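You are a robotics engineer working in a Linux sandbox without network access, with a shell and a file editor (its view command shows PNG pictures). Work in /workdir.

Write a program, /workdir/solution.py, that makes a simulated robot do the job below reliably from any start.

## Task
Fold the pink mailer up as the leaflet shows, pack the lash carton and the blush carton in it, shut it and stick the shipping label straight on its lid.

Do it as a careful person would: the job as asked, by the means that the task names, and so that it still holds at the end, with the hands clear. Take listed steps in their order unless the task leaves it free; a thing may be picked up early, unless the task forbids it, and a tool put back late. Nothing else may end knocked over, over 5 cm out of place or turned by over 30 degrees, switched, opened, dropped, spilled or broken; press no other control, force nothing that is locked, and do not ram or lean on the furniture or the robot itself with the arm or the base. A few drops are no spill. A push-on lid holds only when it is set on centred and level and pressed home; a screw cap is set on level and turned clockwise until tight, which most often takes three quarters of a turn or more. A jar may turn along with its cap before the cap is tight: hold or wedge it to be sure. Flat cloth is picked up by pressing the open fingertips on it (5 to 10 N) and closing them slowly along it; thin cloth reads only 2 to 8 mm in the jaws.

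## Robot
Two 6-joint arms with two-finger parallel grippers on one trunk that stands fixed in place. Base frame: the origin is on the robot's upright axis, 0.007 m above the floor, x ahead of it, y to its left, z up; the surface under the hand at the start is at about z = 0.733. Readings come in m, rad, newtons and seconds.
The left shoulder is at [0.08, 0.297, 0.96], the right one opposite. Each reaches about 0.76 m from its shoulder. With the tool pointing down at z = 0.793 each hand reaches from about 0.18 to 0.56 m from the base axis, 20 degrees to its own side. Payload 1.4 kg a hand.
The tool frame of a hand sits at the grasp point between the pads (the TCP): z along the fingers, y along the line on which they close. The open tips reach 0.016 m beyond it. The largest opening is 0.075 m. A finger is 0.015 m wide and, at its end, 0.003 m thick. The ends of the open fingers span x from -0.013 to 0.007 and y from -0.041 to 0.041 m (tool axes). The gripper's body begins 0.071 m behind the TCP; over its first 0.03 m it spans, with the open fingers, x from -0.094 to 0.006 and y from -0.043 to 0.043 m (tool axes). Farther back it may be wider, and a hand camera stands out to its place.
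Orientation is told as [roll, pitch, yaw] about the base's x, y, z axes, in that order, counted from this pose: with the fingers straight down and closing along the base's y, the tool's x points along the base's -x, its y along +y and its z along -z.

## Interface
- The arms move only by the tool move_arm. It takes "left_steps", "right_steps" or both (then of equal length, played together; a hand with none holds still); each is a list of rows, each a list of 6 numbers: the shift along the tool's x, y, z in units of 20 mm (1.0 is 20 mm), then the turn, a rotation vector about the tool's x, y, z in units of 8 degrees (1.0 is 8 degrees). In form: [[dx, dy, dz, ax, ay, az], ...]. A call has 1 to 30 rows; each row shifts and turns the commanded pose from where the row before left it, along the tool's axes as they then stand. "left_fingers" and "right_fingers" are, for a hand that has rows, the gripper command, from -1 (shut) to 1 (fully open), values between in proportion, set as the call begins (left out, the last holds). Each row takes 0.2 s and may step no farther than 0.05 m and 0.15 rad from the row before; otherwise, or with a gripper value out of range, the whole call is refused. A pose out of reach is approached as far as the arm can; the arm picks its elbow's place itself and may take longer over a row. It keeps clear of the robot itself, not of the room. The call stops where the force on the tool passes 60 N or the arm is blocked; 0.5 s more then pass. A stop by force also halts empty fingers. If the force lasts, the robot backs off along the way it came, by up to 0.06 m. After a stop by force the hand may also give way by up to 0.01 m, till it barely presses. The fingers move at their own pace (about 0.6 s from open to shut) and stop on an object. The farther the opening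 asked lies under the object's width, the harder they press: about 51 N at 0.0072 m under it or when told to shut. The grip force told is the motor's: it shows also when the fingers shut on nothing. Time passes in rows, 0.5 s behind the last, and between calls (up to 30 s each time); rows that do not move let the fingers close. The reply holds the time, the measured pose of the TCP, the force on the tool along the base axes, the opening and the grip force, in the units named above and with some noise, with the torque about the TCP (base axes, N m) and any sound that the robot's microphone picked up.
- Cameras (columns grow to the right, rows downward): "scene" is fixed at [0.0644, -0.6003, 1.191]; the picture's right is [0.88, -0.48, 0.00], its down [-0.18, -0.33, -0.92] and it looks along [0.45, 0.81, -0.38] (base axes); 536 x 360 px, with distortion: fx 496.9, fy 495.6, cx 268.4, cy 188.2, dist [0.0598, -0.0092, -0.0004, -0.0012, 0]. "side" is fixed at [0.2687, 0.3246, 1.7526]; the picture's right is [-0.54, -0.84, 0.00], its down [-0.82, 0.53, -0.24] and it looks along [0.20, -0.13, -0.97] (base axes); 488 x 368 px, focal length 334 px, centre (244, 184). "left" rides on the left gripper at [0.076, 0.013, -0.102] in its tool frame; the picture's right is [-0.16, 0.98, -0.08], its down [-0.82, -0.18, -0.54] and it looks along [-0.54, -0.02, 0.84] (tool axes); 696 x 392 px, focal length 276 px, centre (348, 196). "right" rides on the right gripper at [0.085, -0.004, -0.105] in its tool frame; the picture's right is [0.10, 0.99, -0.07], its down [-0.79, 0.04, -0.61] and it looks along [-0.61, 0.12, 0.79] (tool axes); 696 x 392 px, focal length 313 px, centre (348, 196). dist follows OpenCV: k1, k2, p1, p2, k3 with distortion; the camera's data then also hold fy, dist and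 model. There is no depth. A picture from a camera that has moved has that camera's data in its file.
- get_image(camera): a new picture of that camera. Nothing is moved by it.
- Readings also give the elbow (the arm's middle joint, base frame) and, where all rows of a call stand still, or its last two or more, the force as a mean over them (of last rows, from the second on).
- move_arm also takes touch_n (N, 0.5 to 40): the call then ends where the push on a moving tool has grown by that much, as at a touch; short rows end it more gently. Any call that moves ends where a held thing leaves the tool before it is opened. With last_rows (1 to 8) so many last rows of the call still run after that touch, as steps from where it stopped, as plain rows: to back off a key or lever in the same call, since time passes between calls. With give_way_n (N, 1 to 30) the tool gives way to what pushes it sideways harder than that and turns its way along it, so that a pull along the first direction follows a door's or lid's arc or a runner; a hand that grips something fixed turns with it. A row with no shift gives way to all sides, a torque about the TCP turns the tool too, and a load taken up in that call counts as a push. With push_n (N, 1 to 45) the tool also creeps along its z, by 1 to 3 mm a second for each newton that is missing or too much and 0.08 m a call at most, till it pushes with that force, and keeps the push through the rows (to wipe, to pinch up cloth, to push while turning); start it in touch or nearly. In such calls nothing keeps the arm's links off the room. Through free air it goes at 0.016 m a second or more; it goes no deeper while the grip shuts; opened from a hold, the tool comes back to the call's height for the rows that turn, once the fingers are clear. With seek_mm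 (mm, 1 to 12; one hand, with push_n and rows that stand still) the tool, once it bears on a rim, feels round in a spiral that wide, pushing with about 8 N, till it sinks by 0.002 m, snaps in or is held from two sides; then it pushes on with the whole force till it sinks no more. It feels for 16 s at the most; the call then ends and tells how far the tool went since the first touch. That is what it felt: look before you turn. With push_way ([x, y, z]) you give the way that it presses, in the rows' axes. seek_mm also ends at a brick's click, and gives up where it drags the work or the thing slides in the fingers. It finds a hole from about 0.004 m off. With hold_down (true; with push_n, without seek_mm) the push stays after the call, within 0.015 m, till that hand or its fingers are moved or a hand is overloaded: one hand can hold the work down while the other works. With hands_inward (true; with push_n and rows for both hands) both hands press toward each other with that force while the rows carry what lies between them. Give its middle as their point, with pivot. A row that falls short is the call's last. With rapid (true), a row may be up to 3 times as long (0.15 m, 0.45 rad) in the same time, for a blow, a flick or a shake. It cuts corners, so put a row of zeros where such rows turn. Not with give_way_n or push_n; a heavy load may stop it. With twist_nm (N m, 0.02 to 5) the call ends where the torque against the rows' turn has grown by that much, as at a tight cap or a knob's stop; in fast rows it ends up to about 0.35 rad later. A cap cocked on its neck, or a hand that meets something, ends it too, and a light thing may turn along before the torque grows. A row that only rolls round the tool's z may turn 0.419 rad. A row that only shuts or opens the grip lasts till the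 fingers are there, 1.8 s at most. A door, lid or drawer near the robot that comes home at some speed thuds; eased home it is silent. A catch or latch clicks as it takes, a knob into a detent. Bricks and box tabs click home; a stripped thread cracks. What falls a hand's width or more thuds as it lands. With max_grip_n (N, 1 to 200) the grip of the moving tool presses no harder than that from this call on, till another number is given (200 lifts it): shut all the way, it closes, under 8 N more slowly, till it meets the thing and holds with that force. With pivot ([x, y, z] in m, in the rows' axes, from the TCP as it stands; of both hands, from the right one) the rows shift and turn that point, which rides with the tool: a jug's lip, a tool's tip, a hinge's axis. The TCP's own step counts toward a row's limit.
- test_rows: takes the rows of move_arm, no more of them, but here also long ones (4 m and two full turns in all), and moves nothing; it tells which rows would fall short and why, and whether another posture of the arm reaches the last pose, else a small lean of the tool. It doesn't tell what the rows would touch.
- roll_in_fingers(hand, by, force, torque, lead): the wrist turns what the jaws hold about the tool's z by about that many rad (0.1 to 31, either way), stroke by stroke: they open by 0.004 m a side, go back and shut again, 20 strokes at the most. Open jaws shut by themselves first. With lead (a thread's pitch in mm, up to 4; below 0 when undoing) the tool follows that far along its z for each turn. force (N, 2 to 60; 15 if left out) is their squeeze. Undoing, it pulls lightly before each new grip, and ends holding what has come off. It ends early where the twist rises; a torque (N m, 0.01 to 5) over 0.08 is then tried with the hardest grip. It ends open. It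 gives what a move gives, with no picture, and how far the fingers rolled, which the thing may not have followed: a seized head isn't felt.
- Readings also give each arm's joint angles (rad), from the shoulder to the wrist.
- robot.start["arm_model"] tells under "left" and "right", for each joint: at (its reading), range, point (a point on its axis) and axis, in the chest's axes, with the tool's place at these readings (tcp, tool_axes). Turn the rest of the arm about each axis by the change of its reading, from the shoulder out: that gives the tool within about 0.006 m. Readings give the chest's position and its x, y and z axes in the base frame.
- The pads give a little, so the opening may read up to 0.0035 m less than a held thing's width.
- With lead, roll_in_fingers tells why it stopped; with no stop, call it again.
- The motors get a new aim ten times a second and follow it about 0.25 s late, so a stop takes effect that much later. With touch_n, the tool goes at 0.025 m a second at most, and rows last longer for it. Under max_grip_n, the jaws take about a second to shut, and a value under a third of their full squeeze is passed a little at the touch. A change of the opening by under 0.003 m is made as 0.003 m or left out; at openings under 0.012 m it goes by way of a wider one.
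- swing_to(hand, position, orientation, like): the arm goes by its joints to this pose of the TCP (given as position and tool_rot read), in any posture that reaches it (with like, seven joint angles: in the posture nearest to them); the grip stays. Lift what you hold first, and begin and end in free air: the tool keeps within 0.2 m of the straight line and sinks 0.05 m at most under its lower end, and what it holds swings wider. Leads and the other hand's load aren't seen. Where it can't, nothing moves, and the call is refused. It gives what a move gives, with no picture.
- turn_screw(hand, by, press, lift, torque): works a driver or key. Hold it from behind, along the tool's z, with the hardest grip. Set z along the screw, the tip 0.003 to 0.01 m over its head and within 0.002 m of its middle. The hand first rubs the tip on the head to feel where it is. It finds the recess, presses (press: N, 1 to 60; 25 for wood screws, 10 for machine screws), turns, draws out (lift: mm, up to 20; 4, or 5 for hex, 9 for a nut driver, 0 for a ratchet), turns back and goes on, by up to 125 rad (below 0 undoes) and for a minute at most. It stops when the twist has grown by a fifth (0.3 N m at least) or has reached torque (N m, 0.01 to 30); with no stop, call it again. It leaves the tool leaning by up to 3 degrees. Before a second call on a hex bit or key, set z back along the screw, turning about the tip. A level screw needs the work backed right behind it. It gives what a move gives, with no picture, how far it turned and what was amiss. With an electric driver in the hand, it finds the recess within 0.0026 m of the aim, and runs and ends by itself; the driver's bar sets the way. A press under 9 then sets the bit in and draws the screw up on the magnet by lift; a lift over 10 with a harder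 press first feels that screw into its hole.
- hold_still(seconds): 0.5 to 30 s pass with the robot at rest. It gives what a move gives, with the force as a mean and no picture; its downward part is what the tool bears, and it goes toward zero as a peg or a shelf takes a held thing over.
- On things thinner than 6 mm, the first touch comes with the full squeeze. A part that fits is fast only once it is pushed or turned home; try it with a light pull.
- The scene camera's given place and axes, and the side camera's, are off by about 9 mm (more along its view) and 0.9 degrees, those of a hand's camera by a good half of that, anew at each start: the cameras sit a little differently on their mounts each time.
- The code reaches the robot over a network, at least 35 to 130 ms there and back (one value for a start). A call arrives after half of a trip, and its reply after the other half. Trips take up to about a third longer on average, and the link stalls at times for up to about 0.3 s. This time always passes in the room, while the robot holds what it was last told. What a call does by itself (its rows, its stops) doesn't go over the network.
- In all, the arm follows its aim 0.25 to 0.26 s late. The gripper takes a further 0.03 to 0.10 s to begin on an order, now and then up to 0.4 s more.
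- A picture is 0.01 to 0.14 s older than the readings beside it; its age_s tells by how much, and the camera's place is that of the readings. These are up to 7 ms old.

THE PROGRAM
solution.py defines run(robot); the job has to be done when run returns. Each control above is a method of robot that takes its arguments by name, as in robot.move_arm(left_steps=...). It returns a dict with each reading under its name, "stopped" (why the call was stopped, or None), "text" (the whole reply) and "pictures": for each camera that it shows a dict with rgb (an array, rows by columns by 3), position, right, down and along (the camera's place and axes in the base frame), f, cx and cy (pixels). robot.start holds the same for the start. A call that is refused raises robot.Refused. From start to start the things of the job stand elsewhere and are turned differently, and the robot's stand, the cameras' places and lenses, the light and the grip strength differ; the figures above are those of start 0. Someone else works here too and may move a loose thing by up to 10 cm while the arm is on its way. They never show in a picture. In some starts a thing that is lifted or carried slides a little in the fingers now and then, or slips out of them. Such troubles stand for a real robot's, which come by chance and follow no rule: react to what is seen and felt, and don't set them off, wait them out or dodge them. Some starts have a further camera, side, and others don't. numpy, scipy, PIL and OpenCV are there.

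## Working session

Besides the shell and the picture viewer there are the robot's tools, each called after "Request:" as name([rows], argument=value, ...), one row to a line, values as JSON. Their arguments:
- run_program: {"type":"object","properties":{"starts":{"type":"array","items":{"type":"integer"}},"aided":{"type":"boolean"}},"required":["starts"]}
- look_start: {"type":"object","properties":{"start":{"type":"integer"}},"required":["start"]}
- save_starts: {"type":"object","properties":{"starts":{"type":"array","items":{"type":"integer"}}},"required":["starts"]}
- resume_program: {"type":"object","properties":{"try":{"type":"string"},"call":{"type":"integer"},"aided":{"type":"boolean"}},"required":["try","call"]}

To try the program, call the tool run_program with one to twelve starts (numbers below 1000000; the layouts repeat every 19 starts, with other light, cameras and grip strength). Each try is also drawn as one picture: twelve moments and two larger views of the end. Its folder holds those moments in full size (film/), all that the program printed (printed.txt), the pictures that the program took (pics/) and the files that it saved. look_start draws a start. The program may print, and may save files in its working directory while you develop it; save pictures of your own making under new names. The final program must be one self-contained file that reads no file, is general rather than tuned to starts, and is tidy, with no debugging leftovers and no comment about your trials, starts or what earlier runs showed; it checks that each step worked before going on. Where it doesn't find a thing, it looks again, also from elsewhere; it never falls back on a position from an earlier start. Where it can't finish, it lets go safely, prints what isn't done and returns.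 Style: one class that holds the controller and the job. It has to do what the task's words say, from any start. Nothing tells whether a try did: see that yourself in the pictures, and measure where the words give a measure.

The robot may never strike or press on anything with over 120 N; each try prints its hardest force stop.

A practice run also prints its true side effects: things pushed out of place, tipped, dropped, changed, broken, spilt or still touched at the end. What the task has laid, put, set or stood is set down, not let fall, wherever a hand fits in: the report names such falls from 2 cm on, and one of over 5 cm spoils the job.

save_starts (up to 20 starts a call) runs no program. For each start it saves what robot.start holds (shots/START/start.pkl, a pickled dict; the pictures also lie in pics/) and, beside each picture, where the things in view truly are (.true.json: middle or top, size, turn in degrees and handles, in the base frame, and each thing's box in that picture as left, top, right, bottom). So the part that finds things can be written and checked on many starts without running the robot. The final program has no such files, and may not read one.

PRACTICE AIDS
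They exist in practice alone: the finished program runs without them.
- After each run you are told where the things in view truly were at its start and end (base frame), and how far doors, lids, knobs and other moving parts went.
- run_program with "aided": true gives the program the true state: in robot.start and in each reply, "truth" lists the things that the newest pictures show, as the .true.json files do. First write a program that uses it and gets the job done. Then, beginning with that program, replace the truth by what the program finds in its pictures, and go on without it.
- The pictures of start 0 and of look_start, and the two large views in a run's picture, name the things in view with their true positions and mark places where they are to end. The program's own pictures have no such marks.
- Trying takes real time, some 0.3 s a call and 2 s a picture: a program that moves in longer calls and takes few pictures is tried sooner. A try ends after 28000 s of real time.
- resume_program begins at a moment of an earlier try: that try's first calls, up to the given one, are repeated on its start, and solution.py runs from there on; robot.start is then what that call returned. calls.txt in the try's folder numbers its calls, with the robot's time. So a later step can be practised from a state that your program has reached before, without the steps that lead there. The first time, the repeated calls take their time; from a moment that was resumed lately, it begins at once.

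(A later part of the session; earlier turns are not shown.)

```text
Trouble while folding the right side: the inner wall did not lock.
Trouble while folding the right side: the inner wall did not lock.

start 308: the program ran to its end; ended at 927 s after 609 calls; force stops 0; side effects: none; picture: runs/119_start308/film.png
truly, at the start (base frame, m): pink mailer middle [0.383, 0.061, 0.742], turned -61.0 degrees; lash carton middle [0.612, 0.334, 0.749], turned -119.0 degrees; pink mailer inside top [0.386, 0.063, 0.744], turned -61.0 degrees; blush carton middle [0.444, 0.355, 0.75], turned -107.0 degrees; shipping label middle [0.52, -0.219, 0.816], turned -123.0 degrees; pink mailer left inner wall middle [0.286, 0.235, 0.742], turned to 0.0 degrees (shut 90.0, open 0.0); pink mailer front wall middle [0.306, 0.019, 0.742], turned to 0.0 degrees (shut 90.0, open 0.0); pink mailer left wall top middle [0.303, 0.205, 0.742], turned to 0.0 degrees (shut 90.0, open 0.0); pink mailer left outer wall middle [0.32, 0.175, 0.742], turned to -0.0 degrees (shut 90.0, open 0.0); pink mailer right front ear middle [0.365, -0.086, 0.742], turned to -0.0 degrees (shut 90.0, open 0.0); pink mailer left back ear middle [0.4, 0.208, 0.742], turned to 0.0 degrees (shut 90.0, open 0.0); pink mailer left front ear middle [0.249, 0.124, 0.742], turned to -0.0 degrees (shut 90.0, open 0.0); pink mailer right outer wall middle [0.446, -0.053, 0.742], turned to -0.0 degrees (shut 90.0, open 0.0); pink mailer left lid wing middle [0.482, 0.242, 0.742], turned to 0.0 degrees (shut 90.0, open 0.0); pink mailer right wall top middle [0.463, -0.083, 0.742], turned to 0.0 degrees (shut 90.0, open 0.0); pink mailer back wall middle [0.46, 0.104, 0.742], turned to -0.0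 degrees (shut 90.0, open 0.0)
truly, at the end (base frame, m): pink mailer middle [0.563, 0.25, 0.742], turned -104.0 degrees; lash carton middle [0.557, 0.211, 0.752], turned 76.0 degrees; blush carton middle [0.578, 0.29, 0.753], turned -18.0 degrees; shipping label middle [0.52, -0.219, 0.816], turned -123.0 degrees; pink mailer tuck flap middle [0.518, 0.262, 0.862], turned to 79.7 degrees (shut 90.0, open 0.0); pink mailer left lid wing middle [0.585, 0.334, 0.826], turned to 91.7 degrees (shut 90.0, open 0.0); pink mailer left front ear middle [0.556, 0.35, 0.773], turned to 89.5 degrees (shut 90.0, open 0.0); pink mailer left wall top middle [0.587, 0.342, 0.806], turned to 86.6 degrees (shut 90.0, open 0.0); pink mailer front wall middle [0.508, 0.264, 0.774], turned to 89.4 degrees (shut 90.0, open 0.0); pink mailer left outer wall middle [0.588, 0.346, 0.774], turned to 89.6 degrees (shut 90.0, open 0.0); pink mailer left inner wall middle [0.586, 0.339, 0.775], turned to 92.7 degrees (shut 90.0, open 0.0); pink mailer lid middle [0.579, 0.246, 0.843], turned to 47.8 degrees (shut 90.0, open 0.0); pink mailer right lid wing middle [0.542, 0.165, 0.826], turned to 89.1 degrees (shut 90.0, open 0.0); pink mailer right wall top middle [0.54, 0.158, 0.806], turned to 89.4 degrees (shut 90.0, open 0.0); pink mailer right outer wall middle [0.539, 0.155, 0.774], turned to 89.6 degrees (shut 90.0, open 0.0); pink mailer right inner wall middle [0.541, 0.162, 0.775], turned to 90.0 degrees (shut 90.0, open 0.0)
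truly, parts that move: pink mailer left inner wall turns from 90 (shut) to 0 (open) degrees: 0 at the start, 0 to 103.2 on the way, 92.7 at the end; pink mailer front wall turns from 90 (shut) to 0 (open) degrees: 0 at the start, 0 to 123.9 on the way, 89.4 at the end; pink mailer left wall top turns from 90 (shut) to 0 (open) degrees: 0 at the start, 0 to 99.1 on the way, 86.6 at the end; pink mailer left outer wall turns from 90 (shut) to 0 (open) degrees: -0 at the start, -5.2 to 90.4 on the way, 89.6 at the end; pink mailer right front ear turns from 90 (shut) to 0 (open) degrees: -0 at the start, -0 to 165.7 on the way, 89.5 at the end; pink mailer left back ear turns from 90 (shut) to 0 (open) degrees: 0 at the start, -77.6 to 172 on the way, 89.5 at the end; pink mailer left front ear turns from 90 (shut) to 0 (open) degrees: -0 at the start, -0 to 158.6 on the way, 89.5 at the end; pink mailer right outer wall turns from 90 (shut) to 0 (open) degrees: -0 at the start, -3.4 to 90.4 on the way, 89.6 at the end
Trouble while shutting the lid: the lid is not home.
Trouble while shutting the lid: the lid did not go down.
Trouble while shutting the lid: the lid did not go down.
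Trouble while shutting the lid: the lid did not go down.

start 309: the program ran to its end; ended at 854 s after 633 calls; force stops 0; side effects: none; picture: runs/119_start309/film.png
truly, at the start (base frame, m): pink mailer middle [0.424, 0.062, 0.737], turned 134.0 degrees; lash carton middle [0.475, 0.383, 0.744], turned 7.0 degrees; pink mailer inside top [0.421, 0.059, 0.738], turned 134.0 degrees; blush carton middle [0.636, 0.342, 0.745], turned -109.0 degrees; shipping label middle [0.467, -0.303, 0.81], turned -67.0 degrees; pink mailer lid middle [0.299, -0.06, 0.737], turned to -0.0 degrees (shut 90.0, open 0.0); pink mailer right inner wall middle [0.285, 0.204, 0.737], turned to 0.0 degrees (shut 90.0, open 0.0); pink mailer tuck flap middle [0.24, -0.118, 0.737], turned to -0.0 degrees (shut 90.0, open 0.0); pink mailer right wall top middle [0.309, 0.18, 0.737], turned to -0.0 degrees (shut 90.0, open 0.0); pink mailer right lid wing middle [0.222, 0.018, 0.737], turned to 0.0 degrees (shut 90.0, open 0.0); pink mailer right outer wall middle [0.333, 0.155, 0.737], turned to -0.0 degrees (shut 90.0, open 0.0); pink mailer right front ear middle [0.402, 0.209, 0.737], turned to -0.0 degrees (shut 90.0, open 0.0); pink mailer back wall middle [0.361, 0.0, 0.737], turned to -0.0 degrees (shut 90.0, open 0.0); pink mailer right back ear middle [0.278, 0.087, 0.737], turned to 0.0 degrees (shut 90.0, open 0.0); pink mailer left lid wing middle [0.376, -0.139, 0.737], turned to 0.0 degrees (shut 90.0, open 0.0); pink mailer left back ear middle [0.446, -0.084, 0.737], turned to 0.0 degrees (shut 90.0, open 0.0)
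truly, at the end (base frame, m): shipping label middle [0.448, 0.025, 0.799], turned -91.0 degrees; pink mailer left wall top middle [0.446, 0.122, 0.8], turned to 86.5 degrees (shut 90.0, open 0.0); pink mailer left inner wall middle [0.446, 0.118, 0.769], turned to 92.8 degrees (shut 90.0, open 0.0); pink mailer right wall top middle [0.447, -0.069, 0.8], turned to 85.9 degrees (shut 90.0, open 0.0); pink mailer right outer wall middle [0.447, -0.072, 0.769], turned to 89.6 degrees (shut 90.0, open 0.0); pink mailer right inner wall middle [0.447, -0.065, 0.769], turned to 93.5 degrees (shut 90.0, open 0.0); label feeder middle [0.504, -0.287, 0.773], turned -67.0 degrees; pink mailer lid middle [0.447, 0.027, 0.797], turned to 91.3 degrees (shut 90.0, open 0.0); pink mailer tuck flap middle [0.393, 0.026, 0.767], turned to 88.3 degrees (shut 90.0, open 0.0); pink mailer front wall middle [0.39, 0.026, 0.768], turned to 89.3 degrees (shut 90.0, open 0.0); pink mailer back wall middle [0.503, 0.027, 0.768], turned to 91.1 degrees (shut 90.0, open 0.0); mailer leaflet middle [0.796, 0.034, 0.868], turned -91.0 degrees
truly, parts that move: pink mailer lid turns from 90 (shut) to 0 (open) degrees: -0 at the start, -69 to 91.5 on the way, 91.3 at the end; pink mailer right inner wall turns from 90 (shut) to 0 (open) degrees: 0 at the start, 0 to 112.3 on the way, 93.5 at the end; pink mailer tuck flap turns from 90 (shut) to 0 (open) degrees: -0 at the start, -0 to 133.4 on the way, 88.3 at the end; pink mailer right wall top turns from 90 (shut) to 0 (open) degrees: -0 at the start, -0 to 98.1 on the way, 85.9 at the end; pink mailer right lid wing turns from 90 (shut) to 0 (open) degrees: 0 at the start, 0 to 172 on the way, 91.9 at the end; pink mailer right outer wall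 turns from 90 (shut) to 0 (open) degrees: -0 at the start, -0.6 to 90.4 on the way, 89.6 at the end; pink mailer right front ear turns from 90 (shut) to 0 (open) degrees: -0 at the start, -1.9 to 171.8 on the way, 89.5 at the end; pink mailer back wall turns from 90 (shut) to 0 (open) degrees: -0 at the start, -0 to 162 on the way, 91.1 at the end

start 310: the program ran to its end; ended at 897 s after 602 calls; force stops 0; side effects: none; picture: runs/119_start310/film.png
truly, at the start (base frame, m): pink mailer middle [0.543, -0.074, 0.745], turned 85.0 degrees; lash carton middle [0.442, 0.169, 0.751], turned 150.0 degrees; pink mailer inside top [0.539, -0.074, 0.746], turned 85.0 degrees; blush carton middle [0.713, 0.104, 0.752], turned -174.0 degrees; shipping label middle [0.279, -0.461, 0.818], turned -108.0 degrees; pink mailer left lid wing middle [0.359, -0.17, 0.745], turned to 0.0 degrees (shut 90.0, open 0.0); pink mailer tuck flap middle [0.286, -0.053, 0.745], turned to -0.0 degrees (shut 90.0, open 0.0); pink mailer lid middle [0.369, -0.06, 0.745], turned to -0.0 degrees (shut 90.0, open 0.0); pink mailer left back ear middle [0.446, -0.187, 0.745], turned to 0.0 degrees (shut 90.0, open 0.0); pink mailer back wall middle [0.455, -0.067, 0.745], turned to -0.0 degrees (shut 90.0, open 0.0); pink mailer right lid wing middle [0.378, 0.05, 0.745], turned to 0.0 degrees (shut 90.0, open 0.0); pink mailer left outer wall middle [0.532, -0.204, 0.745], turned to -0.0 degrees (shut 90.0, open 0.0); pink mailer left wall top middle [0.529, -0.239, 0.745], turned to 0.0 degrees (shut 90.0, open 0.0); pink mailer left inner wall middle [0.526, -0.273, 0.745], turned to 0.0 degrees (shut 90.0, open 0.0); label feeder middle [0.317, -0.473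, 0.781], turned -108.0 degrees; pink mailer right back ear middle [0.467, 0.052, 0.745], turned to 0.0 degrees (shut 90.0, open 0.0)
truly, at the end (base frame, m): shipping label middle [0.279, -0.461, 0.818], turned -108.0 degrees; pink mailer right wall top middle [0.424, -0.078, 0.808], turned to 87.6 degrees (shut 90.0, open 0.0); pink mailer left wall top middle [0.433, 0.113, 0.808], turned to 85.6 degrees (shut 90.0, open 0.0); pink mailer right outer wall middle [0.424, -0.081, 0.776], turned to 89.6 degrees (shut 90.0, open 0.0); pink mailer right lid wing middle [0.426, -0.069, 0.782], turned to 91.8 degrees (shut 90.0, open 0.0); pink mailer right inner wall middle [0.424, -0.074, 0.777], turned to 91.8 degrees (shut 90.0, open 0.0); pink mailer left outer wall middle [0.433, 0.116, 0.776], turned to 89.6 degrees (shut 90.0, open 0.0); pink mailer left inner wall middle [0.433, 0.109, 0.777], turned to 93.7 degrees (shut 90.0, open 0.0); pink mailer lid middle [0.429, 0.018, 0.805], turned to 91.3 degrees (shut 90.0, open 0.0); pink mailer tuck flap middle [0.375, 0.02, 0.775], turned to 88.2 degrees (shut 90.0, open 0.0); pink mailer front wall middle [0.372, 0.02, 0.776], turned to 89.3 degrees (shut 90.0, open 0.0); pink mailer back wall middle [0.484, 0.015, 0.776], turned to 91.1 degrees (shut 90.0, open 0.0); label feeder middle [0.317, -0.473, 0.781], turned -108.0 degrees; mailer leaflet middle [0.826, -0.167, 0.876], turned -104.0 degrees
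truly, parts that move: pink mailer left lid wing turns from 90 (shut) to 0 (open) degrees: 0 at the start, 0 to 172 on the way, 92.7 at the end; pink mailer tuck flap turns from 90 (shut) to 0 (open) degrees: -0 at the start, -0 to 135.5 on the way, 88.2 at the end; pink mailer lid turns from 90 (shut) to 0 (open) degrees: -0 at the start, -67 to 91.4 on the way, 91.3 at the end; pink mailer left back ear turns from 90 (shut) to 0 (open) degrees: 0 at the start, -78.8 to 172 on the way, 89.5 at the end; pink mailer back wall turns from 90 (shut) to 0 (open) degrees: -0 at the start, -0 to 162.5 on the way, 91.1 at the end; pink mailer right lid wing turns from 90 (shut) to 0 (open) degrees: 0 at the start, 0 to 172 on the way, 91.8 at the end; pink mailer left outer wall turns from 90 (shut) to 0 (open) degrees: -0 at the start, -5.4 to 90.4 on the way, 89.6 at the end; pink mailer left wall top turns from 90 (shut) to 0 (open) degrees: 0 at the start, 0 to 98.2 on the way, 85.6 at the end
Trouble while sticking the label on: a place was out of reach.
Trouble while sticking the label on: a place was out of reach.
Trouble while sticking the label on: a place was out of reach.
Trouble while sticking the label on: a place was out of reach.

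start 311: the program ran to its end; ended at 526 s after 359 calls; force stops 0; side effects: none; picture: runs/119_start311/film.png
truly, at the start (base frame, m): pink mailer middle [0.438, 0.067, 0.744], turned -120.0 degrees; lash carton middle [0.371, 0.334, 0.751], turned 91.0 degrees; pink mailer inside top [0.442, 0.065, 0.745], turned -120.0 degrees; blush carton middle [0.466, 0.375, 0.751], turned -131.0 degrees; shipping label middle [0.464, -0.27, 0.817], turned -65.0 degrees; pink mailer right front ear middle [0.303, 0.007, 0.744], turned to -0.0 degrees (shut 90.0, open 0.0); pink mailer right wall top middle [0.356, -0.076, 0.744], turned to 0.0 degrees (shut 90.0, open 0.0); pink mailer right outer wall middle [0.373, -0.045, 0.744], turned to -0.0 degrees (shut 90.0, open 0.0); pink mailer right inner wall middle [0.339, -0.105, 0.744], turned to 0.0 degrees (shut 90.0, open 0.0); pink mailer left front ear middle [0.423, 0.214, 0.744], turned to -0.0 degrees (shut 90.0, open 0.0); pink mailer front wall middle [0.362, 0.111, 0.744], turned to 0.0 degrees (shut 90.0, open 0.0); pink mailer right back ear middle [0.453, -0.08, 0.744], turned to 0.0 degrees (shut 90.0, open 0.0); pink mailer left outer wall middle [0.503, 0.18, 0.744], turned to -0.0 degrees (shut 90.0, open 0.0); pink mailer left wall top middle [0.521, 0.21, 0.744], turned to 0.0 degrees (shut 90.0, open 0.0); pink mailer left inner wall middle [0.538, 0.24, 0.744], turned to 0.0 degrees (shut 90.0, open 0.0); pink mailer back wall middle [0.515, 0.023, 0.744], turned to -0.0 degrees (shut 90.0, open 0.0)
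truly, at the end (base frame, m): pink mailer middle [0.429, 0.154, 0.744], turned -92.0 degrees; lash carton middle [0.405, 0.472, 0.751], turned 27.0 degrees; pink mailer inside top [0.433, 0.153, 0.745], turned -92.0 degrees; blush carton middle [0.564, 0.47, 0.751], turned -161.0 degrees; shipping label middle [0.464, -0.27, 0.817], turned -65.0 degrees; pink mailer right wall top middle [0.425, 0.015, 0.796], turned to 27.6 degrees (shut 90.0, open 0.0); pink mailer right inner wall middle [0.426, 0.042, 0.815], turned to 71.8 degrees (shut 90.0, open 0.0); pink mailer right lid wing middle [0.526, 0.04, 0.849], turned to -0.0 degrees (shut 90.0, open 0.0); pink mailer left lid wing middle [0.531, 0.26, 0.851], turned to 6.6 degrees (shut 90.0, open 0.0); pink mailer left front ear middle [0.369, 0.275, 0.774], turned to 13.7 degrees (shut 90.0, open 0.0); pink mailer left inner wall middle [0.436, 0.353, 0.745], turned to 0.9 degrees (shut 90.0, open 0.0); pink mailer right outer wall middle [0.426, 0.036, 0.769], turned to 51.5 degrees (shut 90.0, open 0.0); pink mailer left wall top middle [0.435, 0.318, 0.744], turned to 1.0 degrees (shut 90.0, open 0.0); pink mailer right front ear middle [0.38, 0.059, 0.782], turned to 87.4 degrees (shut 90.0, open 0.0); pink mailer right back ear middle [0.463, 0.053, 0.777], turned to 79.6 degrees (shut 90.0, open 0.0); pink mailer left outer wall middle [0.433, 0.283, 0.744], turned to 0.0 degrees (shut 90.0, open 0.0)
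truly, parts that move: pink mailer right front ear turns from 90 (shut) to 0 (open) degrees: -0 at the start, -0 to 167.5 on the way, 87.4 at the end; pink mailer right wall top turns from 90 (shut) to 0 (open) degrees: 0 at the start, -8.8 to 71.7 on the way, 27.6 at the end; pink mailer right outer wall turns from 90 (shut) to 0 (open) degrees: -0 at the start, -2.4 to 91.8 on the way, 51.5 at the end; pink mailer right inner wall turns from 90 (shut) to 0 (open) degrees: 0 at the start, 0 to 123.7 on the way, 71.8 at the end; pink mailer left front ear turns from 90 (shut) to 0 (open) degrees: -0 at the start, -0 to 42.9 on the way, 13.7 at the end; pink mailer front wall turns from 90 (shut) to 0 (open) degrees: 0 at the start, 0 to 124.7 on the way, 64.9 at the end; pink mailer right back ear turns from 90 (shut) to 0 (open) degrees: 0 at the start, -17 to 148.4 on the way, 79.6 at the end; pink mailer left outer wall turns from 90 (shut) to 0 (open) degrees: -0 at the start, -8.6 to 2.4 on the way, 0 at the end
Trouble while folding the right side: the inner wall did not lock.
Trouble while folding the right side: the inner wall did not lock.
Trouble while folding the right side: the jaws did not get astride the side wall.
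Trouble while folding the right side: the inner wall did not lock.

start 312: the program ran to its end; ended at 920 s after 629 calls; force stops 0; side effects: none; picture: runs/119_start312/film.png
truly, at the start (base frame, m): pink mailer middle [0.439, 0.029, 0.739], turned -67.0 degrees; lash carton middle [0.352, 0.322, 0.745], turned -5.0 degrees; pink mailer inside top [0.443, 0.031, 0.74], turned -67.0 degrees; blush carton middle [0.463, 0.28, 0.747], turned 39.0 degrees; shipping label middle [0.562, -0.421, 0.812], turned -58.0 degrees; pink mailer left inner wall middle [0.361, 0.212, 0.739], turned to 0.0 degrees (shut 90.0, open 0.0); pink mailer left wall top middle [0.374, 0.181, 0.739], turned to 0.0 degrees (shut 90.0, open 0.0); pink mailer left outer wall middle [0.388, 0.149, 0.739], turned to -0.0 degrees (shut 90.0, open 0.0); pink mailer left front ear middle [0.312, 0.105, 0.739], turned to -0.0 degrees (shut 90.0, open 0.0); pink mailer front wall middle [0.359, -0.005, 0.739], turned to 0.0 degrees (shut 90.0, open 0.0); pink mailer left back ear middle [0.472, 0.173, 0.739], turned to 0.0 degrees (shut 90.0, open 0.0); pink mailer right front ear middle [0.407, -0.115, 0.739], turned to -0.0 degrees (shut 90.0, open 0.0); pink mailer left lid wing middle [0.557, 0.199, 0.739], turned to 0.0 degrees (shut 90.0, open 0.0); pink mailer right outer wall middle [0.49, -0.091, 0.739], turned to -0.0 degrees (shut 90.0, open 0.0); pink mailer back wall middle [0.52, 0.064, 0.739], turned to -0.0 degrees (shut 90.0, open 0.0); pink mailer right wall top middle [0.504, -0.123, 0.739], turned to 0.0 degrees (shut 90.0, open 0.0)
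truly, at the end (base frame, m): shipping label middle [0.436, 0.026, 0.801], turned -90.0 degrees; pink mailer left wall top middle [0.441, 0.121, 0.802], turned to 86.4 degrees (shut 90.0, open 0.0); pink mailer right wall top middle [0.439, -0.069, 0.802], turned to 89.1 degrees (shut 90.0, open 0.0); pink mailer left inner wall middle [0.441, 0.118, 0.771], turned to 93.0 degrees (shut 90.0, open 0.0); pink mailer right outer wall middle [0.439, -0.072, 0.77], turned to 89.6 degrees (shut 90.0, open 0.0); pink mailer right inner wall middle [0.439, -0.065, 0.771], turned to 90.2 degrees (shut 90.0, open 0.0); pink mailer lid middle [0.441, 0.026, 0.799], turned to 91.5 degrees (shut 90.0, open 0.0); pink mailer tuck flap middle [0.386, 0.027, 0.769], turned to 88.1 degrees (shut 90.0, open 0.0); pink mailer front wall middle [0.383, 0.027, 0.77], turned to 89.4 degrees (shut 90.0, open 0.0); pink mailer back wall middle [0.496, 0.026, 0.77], turned to 90.9 degrees (shut 90.0, open 0.0); label feeder middle [0.596, -0.399, 0.775], turned -58.0 degrees
truly, parts that move: pink mailer left inner wall turns from 90 (shut) to 0 (open) degrees: 0 at the start, 0 to 109.6 on the way, 93 at the end; pink mailer left wall top turns from 90 (shut) to 0 (open) degrees: 0 at the start, 0 to 98.1 on the way, 86.4 at the end; pink mailer left outer wall turns from 90 (shut) to 0 (open) degrees: -0 at the start, -5.7 to 90.4 on the way, 89.6 at the end; pink mailer left front ear turns from 90 (shut) to 0 (open) degrees: -0 at the start, -0 to 159.1 on the way, 89.5 at the end; pink mailer front wall turns from 90 (shut) to 0 (open) degrees: 0 at the start, 0 to 125.4 on the way, 89.4 at the end; pink mailer left back ear turns from 90 (shut) to 0 (open) degrees: 0 at the start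, -78.8 to 172 on the way, 89.5 at the end; pink mailer right front ear turns from 90 (shut) to 0 (open) degrees: -0 at the start, -1.2 to 168 on the way, 89.5 at the end; pink mailer left lid wing turns from 90 (shut) to 0 (open) degrees: 0 at the start, 0 to 172 on the way, 96.1 at the end
Trouble while folding the left wing: a place was out of reach.

start 313: the program ran to its end; ended at 840 s after 608 calls; force stops 0; side effects: none; picture: runs/119_start313/film.png
truly, at the start (base frame, m): pink mailer middle [0.439, 0.037, 0.74], turned -90.0 degrees; lash carton middle [0.579, 0.375, 0.748], turned 176.0 degrees; pink mailer inside top [0.443, 0.037, 0.742], turned -90.0 degrees; blush carton middle [0.628, 0.262, 0.748], turned -131.0 degrees; shipping label middle [0.562, -0.211, 0.814], turned -124.0 degrees; pink mailer left front ear middle [0.353, 0.157, 0.74], turned to -0.0 degrees (shut 90.0, open 0.0); pink mailer right front ear middle [0.353, -0.083, 0.74], turned to -0.0 degrees (shut 90.0, open 0.0); pink mailer front wall middle [0.352, 0.037, 0.74], turned to 0.0 degrees (shut 90.0, open 0.0); pink mailer left outer wall middle [0.439, 0.167, 0.74], turned to -0.0 degrees (shut 90.0, open 0.0); pink mailer left wall top middle [0.439, 0.202, 0.74], turned to 0.0 degrees (shut 90.0, open 0.0); pink mailer left inner wall middle [0.439, 0.236, 0.74], turned to 0.0 degrees (shut 90.0, open 0.0); pink mailer right outer wall middle [0.44, -0.093, 0.74], turned to -0.0 degrees (shut 90.0, open 0.0); pink mailer right wall top middle [0.44, -0.128, 0.74], turned to 0.0 degrees (shut 90.0, open 0.0); pink mailer right inner wall middle [0.44, -0.162, 0.74], turned to 0.0 degrees (shut 90.0, open 0.0); pink mailer left back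 ear middle [0.526, 0.157, 0.74], turned to 0.0 degrees (shut 90.0, open 0.0); pink mailer back wall middle [0.528, 0.037, 0.74], turned to -0.0 degrees (shut 90.0, open 0.0)
truly, at the end (base frame, m): shipping label middle [0.444, 0.035, 0.803], turned -89.0 degrees; pink mailer left wall top middle [0.441, 0.13, 0.804], turned to 86.8 degrees (shut 90.0, open 0.0); pink mailer left inner wall middle [0.441, 0.126, 0.773], turned to 92.5 degrees (shut 90.0, open 0.0); pink mailer right wall top middle [0.446, -0.061, 0.804], turned to 86.4 degrees (shut 90.0, open 0.0); pink mailer right outer wall middle [0.446, -0.064, 0.772], turned to 89.6 degrees (shut 90.0, open 0.0); pink mailer right inner wall middle [0.446, -0.057, 0.773], turned to 92.9 degrees (shut 90.0, open 0.0); pink mailer lid middle [0.444, 0.034, 0.801], turned to 91.4 degrees (shut 90.0, open 0.0); pink mailer tuck flap middle [0.39, 0.033, 0.771], turned to 88.2 degrees (shut 90.0, open 0.0); pink mailer front wall middle [0.387, 0.033, 0.772], turned to 89.3 degrees (shut 90.0, open 0.0); pink mailer back wall middle [0.5, 0.036, 0.772], turned to 91.0 degrees (shut 90.0, open 0.0); label feeder middle [0.595, -0.233, 0.776], turned -124.0 degrees
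truly, parts that move: pink mailer left front ear turns from 90 (shut) to 0 (open) degrees: -0 at the start, -0 to 158.3 on the way, 89.5 at the end; pink mailer right front ear turns from 90 (shut) to 0 (open) degrees: -0 at the start, -1.2 to 169.3 on the way, 89.5 at the end; pink mailer front wall turns from 90 (shut) to 0 (open) degrees: 0 at the start, 0 to 123.5 on the way, 89.3 at the end; pink mailer left outer wall turns from 90 (shut) to 0 (open) degrees: -0 at the start, -6.7 to 90.4 on the way, 89.6 at the end; pink mailer left wall top turns from 90 (shut) to 0 (open) degrees: 0 at the start, 0 to 98.4 on the way, 86.8 at the end; pink mailer left inner wall turns from 90 (shut) to 0 (open) degrees: 0 at the start, 0 to 109.9 on the way, 92.5 at the end; pink mailer right outer wall turns from 90 (shut) to 0 (open) degrees: -0 at the start, -1.4 to 90.4 on the way, 89.6 at the end; pink mailer right wall top turns from 90 (shut) to 0 (open) degrees: 0 at the start, 0 to 98.9 on the way, 86.4 at the end

start 315: the program ran to its end; ended at 759 s after 502 calls; force stops 0; side effects: none; picture: runs/119_start315/film.png
truly, at the start (base frame, m): pink mailer middle [0.342, 0.224, 0.747], turned -103.0 degrees; lash carton middle [0.593, 0.473, 0.754], turned 39.0 degrees; pink mailer inside top [0.346, 0.223, 0.749], turned -103.0 degrees; blush carton middle [0.294, 0.443, 0.754], turned 48.0 degrees; shipping label middle [0.499, -0.273, 0.821], turned -63.0 degrees; pink mailer right inner wall middle [0.299, 0.03, 0.747], turned to 0.0 degrees (shut 90.0, open 0.0); pink mailer right wall top middle [0.306, 0.063, 0.747], turned to 0.0 degrees (shut 90.0, open 0.0); pink mailer right outer wall middle [0.314, 0.097, 0.747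], turned to -0.0 degrees (shut 90.0, open 0.0); pink mailer left front ear middle [0.284, 0.36, 0.747], turned to -0.0 degrees (shut 90.0, open 0.0); pink mailer right front ear middle [0.231, 0.126, 0.747], turned to -0.0 degrees (shut 90.0, open 0.0); pink mailer left inner wall middle [0.385, 0.419, 0.747], turned to 0.0 degrees (shut 90.0, open 0.0); pink mailer left wall top middle [0.378, 0.385, 0.747], turned to 0.0 degrees (shut 90.0, open 0.0); pink mailer left outer wall middle [0.37, 0.351, 0.747], turned to -0.0 degrees (shut 90.0, open 0.0); pink mailer right back ear middle [0.401, 0.088, 0.747], turned to 0.0 degrees (shut 90.0, open 0.0); pink mailer front wall middle [0.256, 0.243, 0.747], turned to 0.0 degrees (shut 90.0, open 0.0); pink mailer left back ear middle [0.453, 0.323, 0.747], turned to 0.0 degrees (shut 90.0, open 0.0)
truly, at the end (base frame, m): shipping label middle [0.441, 0.036, 0.81], turned -90.0 degrees; pink mailer left wall top middle [0.441, 0.129, 0.81], turned to 87.3 degrees (shut 90.0, open 0.0); pink mailer left outer wall middle [0.441, 0.132, 0.779], turned to 89.6 degrees (shut 90.0, open 0.0); pink mailer left inner wall middle [0.441, 0.125, 0.78], turned to 92.1 degrees (shut 90.0, open 0.0); pink mailer right wall top middle [0.442, -0.061, 0.81], turned to 86.5 degrees (shut 90.0, open 0.0); pink mailer right outer wall middle [0.442, -0.065, 0.779], turned to 89.6 degrees (shut 90.0, open 0.0); pink mailer right inner wall middle [0.442, -0.057, 0.78], turned to 92.9 degrees (shut 90.0, open 0.0); label feeder middle [0.535, -0.254, 0.783], turned -63.0 degrees; pink mailer lid middle [0.442, 0.034, 0.808], turned to 91.4 degrees (shut 90.0, open 0.0); pink mailer tuck flap middle [0.388, 0.034, 0.777], turned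 to 88.2 degrees (shut 90.0, open 0.0); pink mailer front wall middle [0.385, 0.034, 0.778], turned to 89.3 degrees (shut 90.0, open 0.0); pink mailer back wall middle [0.498, 0.034, 0.779], turned to 91.0 degrees (shut 90.0, open 0.0); mailer leaflet middle [0.731, 0.062, 0.878], turned -93.0 degrees; wax strip box middle [0.806, 0.422, 0.824], turned -82.0 degrees
truly, parts that move: pink mailer right inner wall turns from 90 (shut) to 0 (open) degrees: 0 at the start, -0.5 to 105.5 on the way, 92.9 at the end; pink mailer right wall top turns from 90 (shut) to 0 (open) degrees: 0 at the start, 0 to 97.9 on the way, 86.5 at the end; pink mailer right outer wall turns from 90 (shut) to 0 (open) degrees: -0 at the start, -2.4 to 90.4 on the way, 89.6 at the end; pink mailer left front ear turns from 90 (shut) to 0 (open) degrees: -0 at the start, -0 to 160.1 on the way, 89.5 at the end; pink mailer right front ear turns from 90 (shut) to 0 (open) degrees: -0 at the start, -0.3 to 171.2 on the way, 89.5 at the end; pink mailer left inner wall turns from 90 (shut) to 0 (open) degrees: 0 at the start, 0 to 105.5 on the way, 92.1 at the end; pink mailer left wall top turns from 90 (shut) to 0 (open) degrees: 0 at the start, 0 to 99.1 on the way, 87.3 at the end; pink mailer left outer wall turns from 90 (shut) to 0 (open) degrees: -0 at the start, -7.6 to 90.4 on the way, 89.6 at the end

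start 318: the program ran to its end; ended at 804 s after 547 calls; force stops 0; side effects: none; picture: runs/119_start318/film.png
truly, at the start (base frame, m): pink mailer middle [0.401, 0.072, 0.741], turned -78.0 degrees; lash carton middle [0.481, 0.359, 0.748], turned -154.0 degrees; pink mailer inside top [0.405, 0.073, 0.742], turned -78.0 degrees; blush carton middle [0.652, 0.398, 0.748], turned 136.0 degrees; shipping label middle [0.524, -0.24, 0.815], turned -49.0 degrees; pink mailer right front ear middle [0.343, -0.064, 0.741], turned to -0.0 degrees (shut 90.0, open 0.0); pink mailer right outer wall middle [0.429, -0.055, 0.741], turned to -0.0 degrees (shut 90.0, open 0.0); pink mailer right wall top middle [0.437, -0.089, 0.741], turned to 0.0 degrees (shut 90.0, open 0.0); pink mailer front wall middle [0.316, 0.053, 0.741], turned to 0.0 degrees (shut 90.0, open 0.0); pink mailer right inner wall middle [0.444, -0.122, 0.741], turned to 0.0 degrees (shut 90.0, open 0.0); pink mailer left wall top middle [0.366, 0.233, 0.741], turned to 0.0 degrees (shut 90.0, open 0.0); pink mailer left inner wall middle [0.358, 0.267, 0.741], turned to 0.0 degrees (shut 90.0, open 0.0); pink mailer left outer wall middle [0.373, 0.199, 0.741], turned to -0.0 degrees (shut 90.0, open 0.0); pink mailer left front ear middle [0.291, 0.171, 0.741], turned to -0.0 degrees (shut 90.0, open 0.0); pink mailer right back ear middle [0.512, -0.026, 0.741], turned to 0.0 degrees (shut 90.0, open 0.0); pink mailer left back ear middle [0.46, 0.208, 0.741], turned to 0.0 degrees (shut 90.0, open 0.0)
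truly, at the end (base frame, m): shipping label middle [0.442, 0.064, 0.804], turned -92.0 degrees; pink mailer left wall top middle [0.442, 0.161, 0.804], turned to 86.0 degrees (shut 90.0, open 0.0); pink mailer left outer wall middle [0.442, 0.165, 0.773], turned to 89.6 degrees (shut 90.0, open 0.0); pink mailer right wall top middle [0.438, -0.029, 0.804], turned to 86.4 degrees (shut 90.0, open 0.0); pink mailer left inner wall middle [0.441, 0.158, 0.773], turned to 93.3 degrees (shut 90.0, open 0.0); pink mailer right outer wall middle [0.438, -0.032, 0.773], turned to 89.6 degrees (shut 90.0, open 0.0); pink mailer right inner wall middle [0.438, -0.025, 0.773], turned to 92.9 degrees (shut 90.0, open 0.0); pink mailer lid middle [0.44, 0.066, 0.802], turned to 91.4 degrees (shut 90.0, open 0.0); label feeder middle [0.555, -0.213, 0.777], turned -49.0 degrees; pink mailer tuck flap middle [0.386, 0.067, 0.771], turned to 88.1 degrees (shut 90.0, open 0.0); pink mailer front wall middle [0.383, 0.067, 0.772], turned to 89.3 degrees (shut 90.0, open 0.0); pink mailer back wall middle [0.496, 0.065, 0.773], turned to 91.0 degrees (shut 90.0, open 0.0); mailer leaflet middle [0.84, 0.108, 0.872], turned -97.0 degrees
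truly, parts that move: pink mailer right front ear turns from 90 (shut) to 0 (open) degrees: -0 at the start, -1.2 to 170.9 on the way, 89.5 at the end; pink mailer right outer wall turns from 90 (shut) to 0 (open) degrees: -0 at the start, -0.8 to 90.4 on the way, 89.6 at the end; pink mailer right wall top turns from 90 (shut) to 0 (open) degrees: 0 at the start, 0 to 90.7 on the way, 86.4 at the end; pink mailer front wall turns from 90 (shut) to 0 (open) degrees: 0 at the start, 0 to 119.2 on the way, 89.3 at the end; pink mailer right inner wall turns from 90 (shut) to 0 (open) degrees: 0 at the start, 0 to 110.4 on the way, 92.9 at the end; pink mailer left wall top turns from 90 (shut) to 0 (open) degrees: 0 at the start, 0 to 98.2 on the way, 86 at the end; pink mailer left inner wall turns from 90 (shut) to 0 (open) degrees: 0 at the start, 0 to 106.5 on the way, 93.3 at the end; pink mailer left outer wall turns from 90 (shut) to 0 (open) degrees: -0 at the start, -13.5 to 90.4 on the way, 89.6 at the end

start 321: the program ran to its end; ended at 863 s after 569 calls; force stops 0; side effects: none; picture: runs/119_start321/film.png
truly, at the start (base frame, m): pink mailer middle [0.446, 0.031, 0.745], turned -128.0 degrees; lash carton middle [0.711, 0.212, 0.752], turned 154.0 degrees; pink mailer inside top [0.449, 0.029, 0.746], turned -128.0 degrees; blush carton middle [0.557, 0.375, 0.752], turned -151.0 degrees; shipping label middle [0.576, -0.304, 0.818], turned -112.0 degrees; pink mailer right inner wall middle [0.323, -0.126, 0.745], turned to 0.0 degrees (shut 90.0, open 0.0); pink mailer right wall top middle [0.344, -0.099, 0.745], turned to 0.0 degrees (shut 90.0, open 0.0); pink mailer right outer wall middle [0.366, -0.071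, 0.745], turned to -0.0 degrees (shut 90.0, open 0.0); pink mailer right front ear middle [0.304, -0.01, 0.745], turned to -0.0 degrees (shut 90.0, open 0.0); pink mailer right back ear middle [0.44, -0.117, 0.745], turned to 0.0 degrees (shut 90.0, open 0.0); pink mailer left front ear middle [0.451, 0.179, 0.745], turned to -0.0 degrees (shut 90.0, open 0.0); pink mailer front wall middle [0.377, 0.085, 0.745], turned to 0.0 degrees (shut 90.0, open 0.0); pink mailer right lid wing middle [0.516, -0.163, 0.745], turned to 0.0 degrees (shut 90.0, open 0.0); pink mailer back wall middle [0.515, -0.023, 0.745], turned to -0.0 degrees (shut 90.0, open 0.0); pink mailer left outer wall middle [0.526, 0.134, 0.745], turned to -0.0 degrees (shut 90.0, open 0.0); pink mailer left wall top middle [0.547, 0.161, 0.745], turned to 0.0 degrees (shut 90.0, open 0.0)
truly, at the end (base frame, m): pink mailer middle [0.436, 0.031, 0.745], turned -94.0 degrees; lash carton middle [0.435, 0.002, 0.755], turned 88.0 degrees; shipping label middle [0.436, 0.035, 0.815], turned -93.0 degrees; pink mailer right wall top middle [0.43, -0.064, 0.808], turned to 88.1 degrees (shut 90.0, open 0.0); pink mailer left wall top middle [0.442, 0.126, 0.808], turned to 87.2 degrees (shut 90.0, open 0.0); pink mailer right lid wing middle [0.429, -0.053, 0.79], turned to 94.9 degrees (shut 90.0, open 0.0); pink mailer right outer wall middle [0.43, -0.067, 0.776], turned to 89.6 degrees (shut 90.0, open 0.0); pink mailer left lid wing middle [0.439, 0.117, 0.79], turned to 93.8 degrees (shut 90.0, open 0.0); pink mailer left outer wall middle [0.442, 0.13, 0.776], turned to 89.6 degrees (shut 90.0, open 0.0); pink mailer right inner wall middle [0.43, -0.06, 0.777], turned to 91.3 degrees (shut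 90.0, open 0.0); pink mailer left inner wall middle [0.441, 0.123, 0.777], turned to 92.2 degrees (shut 90.0, open 0.0); pink mailer lid middle [0.437, 0.031, 0.813], turned to 83.4 degrees (shut 90.0, open 0.0); pink mailer tuck flap middle [0.382, 0.035, 0.79], turned to 95.6 degrees (shut 90.0, open 0.0); pink mailer front wall middle [0.379, 0.035, 0.776], turned to 89.4 degrees (shut 90.0, open 0.0); pink mailer back wall middle [0.492, 0.028, 0.776], turned to 91.0 degrees (shut 90.0, open 0.0); label feeder middle [0.613, -0.319, 0.781], turned -112.0 degrees
truly, parts that move: pink mailer right inner wall turns from 90 (shut) to 0 (open) degrees: 0 at the start, -0.1 to 107.5 on the way, 91.3 at the end; pink mailer right wall top turns from 90 (shut) to 0 (open) degrees: 0 at the start, 0 to 98.9 on the way, 88.1 at the end; pink mailer right outer wall turns from 90 (shut) to 0 (open) degrees: -0 at the start, -2.2 to 90.4 on the way, 89.6 at the end; pink mailer right front ear turns from 90 (shut) to 0 (open) degrees: -0 at the start, -0 to 171.9 on the way, 89.5 at the end; pink mailer right back ear turns from 90 (shut) to 0 (open) degrees: 0 at the start, -45.3 to 171.1 on the way, 89.5 at the end; pink mailer left front ear turns from 90 (shut) to 0 (open) degrees: -0 at the start, -0 to 160.7 on the way, 89.5 at the end; pink mailer front wall turns from 90 (shut) to 0 (open) degrees: 0 at the start, 0 to 122.4 on the way, 89.4 at the end; pink mailer right lid wing turns from 90 (shut) to 0 (open) degrees: 0 at the start, 0 to 172 on the way, 94.9 at the end
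Trouble while sticking the label on: the label does not lie straight on the lid.
Trouble while sticking the label on: the mailer was lost from sight.
Trouble while sticking the label on: the mailer was lost from sight.
Trouble while sticking the label on: the mailer was lost from sight.
```

```bash
cd /workdir && sed -n '/def lift_side/,$p' src/e_fold.py; for r in 307 311; do echo "== $r"; awk '/== state.*walls/{p=1} p' runs/119_start$r/out.txt | H='liw|lwt|low|lbe|lfe|llw|rlw|tf|l' W=150 ./y.sh | awk '/ at .*w66| lift|strip/{q=1} q' | head -19; done
```

```text
    def lift_side(self, hand):
        """Takes a side's strip between the jaws while the other hand lifts the mailer, and bends it up at its foot."""
        def point(outer, ridge, lift=0, pull=0, gap=0, back=0):
            frame, along = folded({"left outer": outer, "left top": ridge / 2, "left inner": ridge / 2})["left inner"], unit((1, 0.6, 0))
            return self.near(hand, (-205, -12, CARD / 2) - back * along, along, push=frame[:3, :3] @ [-pull, 0, lift], pad=(0, 0, gap / 2), on=frame)
        low = lambda x, z: self.near(hand, (x, -12, z), slant(50, 0) + [0, 0.6, 0], pad=(0, 0, 33))
        other = OTHER[hand]
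        lifted = partial(self.holding, other, 90 if self.rolled else 44, 0)
        self.move(fingers={hand: 66}, speed=200, **{hand: [low(-255, 80), low(-250, 10)]}); status(self, "by", hand)
        self.move(**{other: [lifted(42)]})
        self.move(**{other: [lifted(42 - np.clip(self.lag(other)[2], -12, 0))]}); status(self, "lifted", other); snap(self, "F")
        self.move(speed=100, **{hand: [low(-200, 10)]}); status(self, "at", hand)
        self.move(speed=80, **{other: [lifted(0), self.holding(other, self.upright(), HOLD)]})
        self.move(fingers={hand: 0}, squeeze=200, **{hand: [point(10, 28, 1, 1, 50), point(16, 24, 2, 1, 20), point(22, 18, 3, 1)]}); status(self, "pinch", hand, other)
        self.move(**{hand: [point(a, r, 3.5, 1.5) for a, r in ((36, 10), (55, 5), (75, 3), (92, 3), (92, 3), (92, 3))]}); status(self, "up", hand, other); snap(self, "f")
        self.move(**{hand: [point(70, 0, 1), point(50, 0)]})
        self.move(fingers={hand: 30}, **{hand: [point(50, 0, back=back) for back in (0, 0, 45)]}); status(self, "off", hand, other)

    def roll_side(self, hand):
        """Stands a side's outer wall up and bends the strip over the ears, so that it ends between the open jaws."""
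        point = partial(self.on_strip, hand)
        outer, ridge = self.angles[f"{hand} outer"], self.angles[f"{hand} top"] + self.angles[f"{hand} inner"]
        if ridge > 75:
            ridge, lean = max(100, ridge), lambda angle: 15 + 0.6 * (90 - angle)
            self.move(fingers={hand: 62}, **{hand: [point(outer, ridge, 38, lean(outer), 0, 62, z) for z in (-60, -20, -3)]}); status(self, "astride", hand)
            self.move(fingers={hand: 48}, speed=60, **{hand: [point(a, ridge, 38, lean(a), 1, 42) for a in np.linspace(outer, 92, 6)]}); status(self, "up", hand)
            return
        self.move(fingers={hand: 0}, **{hand: [point(outer, ridge, 85, 40, z=-22), point(outer, ridge, 33, 46, z=-18)]}); status(self, "under", hand)
        self.move(**{hand: [point(a, ridge + 4, 33, 46 - (a - 55) * 0.75, (a - 45) / 25) for a in (62, 76, 90)]}); status(self, "up", hand); snap(self, "f")
        self.move(fingers={hand: 64}, **{hand: [point(90, ridge + 12, 37, 18, 1.8, g) for g in (10, 37, 64)]}); status(self, "open", hand)
        self.move(**{hand: [point(90, max(a, ridge + 12), 42, 18, 4, 64) for a in (30, 55)]}); status(self, 55, hand)
        self.move(fingers={hand: 58}, **{hand: [point(90, a, 38, 8, 4, 58) for a in (80, 105)]}); status(self, 105, hand); snap(self, "f")

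    def lock_side(self, hand, above=False):
        """Squeezes a side's inner wall against the outer one, rocking to lift its tabs over the floor, and presses them in."""
        def astride(z, gap, press, y=2, pitch=0.7, lean=0):
            return self.near(hand, (-100 + gap / 2, y, z), (lean, pitch, -1), push=(0, 0, -press), at=(-95, -25, 63) if press > 10 else None)

        if above:
            self.move(fingers={hand: 44}, **{hand: [astride(90, 24, 0, -25), astride(18, 24, 0, -2)]})
        else:
            for gap, z, press in ((48, 39, 5), (38, 26, 5), (29, 17, 1)):
                self.move(fingers={hand: gap}, squeeze=200, **{hand: [astride(z, gap, press, 12 - gap / 2, 0.8 - gap / 200)]}); status(self, gap, hand)
        require(self.lag(hand)[2] < 22, "the jaws did not get astride the side wall")
        rocking = [astride(18, 24 - 14 * share, -1, -2, 0.66, 0.13 * np.sin(np.pi * share)) for share in np.linspace(-0.2, 1.1, 14).clip(0, 1)]
        for squeeze in (24, 36, 200, 200):
            if self.opening(hand) > 13:
                self.move(fingers={hand: 0}, squeeze=squeeze, **{hand: rocking}); status(self, f"soft {squeeze}", hand)
        if 6 < self.opening(hand) < 13:
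            for width, squeeze, press in ((0, 7, 14), (0, 200, 12), (0, 7, 14), (12.5, 7, 16), (12.5, 7, 22)):
                if not self.clicked():
                    self.move(fingers={hand: width}, squeeze=squeeze, **{hand: [astride(12, 10, p) for p in (2, 2, 4, press, press, press, 2)]}); status(self, f"pressed {press}", hand)
        self.move(**{hand: [astride(14, 10, 0)]})
        self.let_go(hand, (0, -20, 90), 40)

    def press_ridge(self, hand):
        """Presses the tabs of a rolled side home."""
        point = lambda z, press=0: self.near(hand, (-89, -8, z), (0.08, 0.45, -1), (-1, 0, 0), (0, 0, -press))
        self.move(fingers={hand: 0}, speed=200, **{hand: [self.aside(hand), point(90), point(74)]})
        for press in (6, 15, 25):
            self.move(**{hand: [point(66, press)] * 2}); status(self, press, hand)
        self.move(speed=200, **{hand: [point(68), point(100), self.aside(hand)]}); status(self, "off")
== 307
173 lifted l[-3 -3 -7] w2.9 box[11 -14 42] -4 tilt7 bw=87 fw=39 rbe=85 rfe=90
174 at r[2 -1 2] w66.1 box[11 -14 41] -4 tilt7 bw=87 fw=39 rbe=85 rfe=90
176 pinch r[-8 2 4] w2.1 l[0 -4 -8] w2.1 box[12 -7 3] -3 tilt3 bw=86 fw=89 rbe=85 rfe=90 row=33 rwt=4
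177 up r[9 4 -3] w2.1 l[0 -3 -6] w2.1 box[11 -5 9] -2 tilt5 bw=86 fw=91 rbe=90 rfe=90 row=90 rwt=4
179 off r[-2 0 -1] w30.1 l[-1 -4 -7] w2.1 box[12 -7 3] -3 tilt2 bw=84 fw=87 rbe=85 rfe=90 row=44
 ! 180 264.4 ['stopped in row 5 (right hand): the held thing left the tool; the commanded pose is now the measured one']
186 seen 2% box[1 1 0] 1 bw=82 fw=86 rbe=85 rfe=90 row=44
187 under r[0 1 3] w0.0 box[1 1 0] 0 bw=82 fw=87 rbe=85 rfe=90 row=44
188 up r[-6 -1 4] w0.0 box[1 1 0] 0 bw=82 fw=86 rbe=90 rfe=90 riw=5 row=90 rwt=6
189 open r[-9 1 3] w63.4 box[1 1 0] 0 bw=82 fw=86 rbe=90 rfe=90 riw=8 row=90 rwt=15
190 55 r[-1 -2 1] w63.4 box[1 1 0] 0 bw=82 fw=86 rbe=90 rfe=90 riw=14 row=90 rwt=39
191 105 r[3 -2 -2] w58.5 box[1 1 0] 0 bw=82 fw=86 rbe=90 rfe=90 riw=40 row=90 rwt=69
192 48 r[0 -9 -8] w48.6 box[1 1 0] 0 bw=82 fw=86 rbe=90 rfe=90 riw=68 row=90 rwt=70
193 38 r[1 -13 -9] w37.6 box[1 1 0] 0 bw=82 fw=86 rbe=90 rfe=90 riw=84 row=90 rwt=71
194 29 r[-1 -9 -3] w28.8 box[1 1 0] 0 bw=82 fw=86 rbe=90 rfe=90 riw=92 row=90 rwt=70
195 soft 24 r[-1 -5 -2] w8.9 box[0 1 0] 1 bw=83 fw=86 rbe=90 rfe=90 riw=111 row=90 rwt=69
196 pressed 14 r[-2 -8 -4] w9.2 box[0 1 0] 1 bw=83 fw=86 rbe=90 rfe=90 riw=111 row=90 rwt=69
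197 pressed 12 r[-2 -8 -4] w8.4 box[0 1 0] 1 bw=83 fw=86 rbe=90 rfe=90 riw=111 row=90 rwt=69
198 pressed 14 r[-3 -9 -4] w9.2 box[0 1 0] 1 bw=83 fw=86 rbe=90 rfe=90 riw=111 row=90 rwt=69
== 311
206 lifted l[-2 -5 -5] w2.7 box[3 -11 30] -3 tilt10 bw=81 fw=39 rbe=77 rfe=87 BENT{'l': 4}
207 at r[6 3 -3] w65.6 box[1 -10 30] -2 tilt10 bw=81 fw=39 rbe=77 rfe=87
209 pinch r[-9 7 7] w2.1 l[-1 2 -2] w2.2 box[0 2 2] -1 tilt2 bw=80 fw=88 rbe=77 rfe=87 riw=3 row=30 rwt=4 BENT{'l': 4}
210 up r[2 6 2] w2.1 l[1 1 -1] w2.2 box[2 1 3] -1 tilt2 bw=79 fw=88 rbe=90 rfe=90 row=90 rwt=3
212 off r[-5 1 -1] w30.1 l[-2 0 -2] w2.2 box[0 -1 0] -1 bw=78 fw=86 rbe=77 rfe=88 row=44
217 seen 2% box[1 1 0] 0 bw=78 fw=86 rbe=77 rfe=88 row=44
218 under r[1 1 2] w0.0 box[1 1 0] 0 bw=78 fw=86 rbe=77 rfe=88 row=44
219 up r[-6 -1 1] w0.0 box[1 1 0] 0 bw=78 fw=86 rbe=90 rfe=90 riw=6 row=90 rwt=8
220 open r[-11 0 4] w63.4 box[1 1 0] 0 bw=78 fw=86 rbe=90 rfe=90 riw=9 row=90 rwt=18
221 55 r[-2 -1 -1] w63.4 box[1 1 0] 0 bw=78 fw=86 rbe=92 rfe=90 riw=14 row=90 rwt=43
222 105 r[1 -1 1] w58.5 box[1 1 0] 0 bw=79 fw=86 rbe=93 rfe=89 riw=37 row=87 rwt=71
223 48 r[5 -5 -8] w48.5 box[1 1 0] 0 bw=80 fw=86 rbe=90 rfe=89 riw=74 row=89 rwt=71
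224 38 r[3 -11 -9] w38.5 box[1 1 0] 0 bw=81 fw=86 rbe=89 rfe=89 riw=87 row=89 rwt=72
225 29 r[0 -8 -5] w29.0 box[0 2 0] 1 bw=81 fw=86 rbe=89 rfe=89 riw=93 row=89 rwt=70
226 soft 24 r[0 -8 -7] w8.7 box[2 2 0] 1 bw=83 fw=86 rbe=90 rfe=90 riw=109 row=90 rwt=71
227 pressed 14 r[0 -10 1] w8.6 box[1 2 0] 1 tilt1 bw=83 fw=86 rbe=90 rfe=90 riw=109 row=90 rwt=71
228 pressed 12 r[0 -11 1] w8.6 box[1 2 0] 1 tilt1 bw=83 fw=86 rbe=90 rfe=90 riw=109 row=90 rwt=71
229 pressed 14 r[0 -10 0] w8.6 box[1 2 0] 1 bw=83 fw=86 rbe=90 rfe=90 riw=108 row=90 rwt=72
230 pressed 16 r[0 -8 -2] w12.6 box[0 3 0] 1 bw=82 fw=85 rbe=90 rfe=90 riw=110 row=90 rwt=69
```

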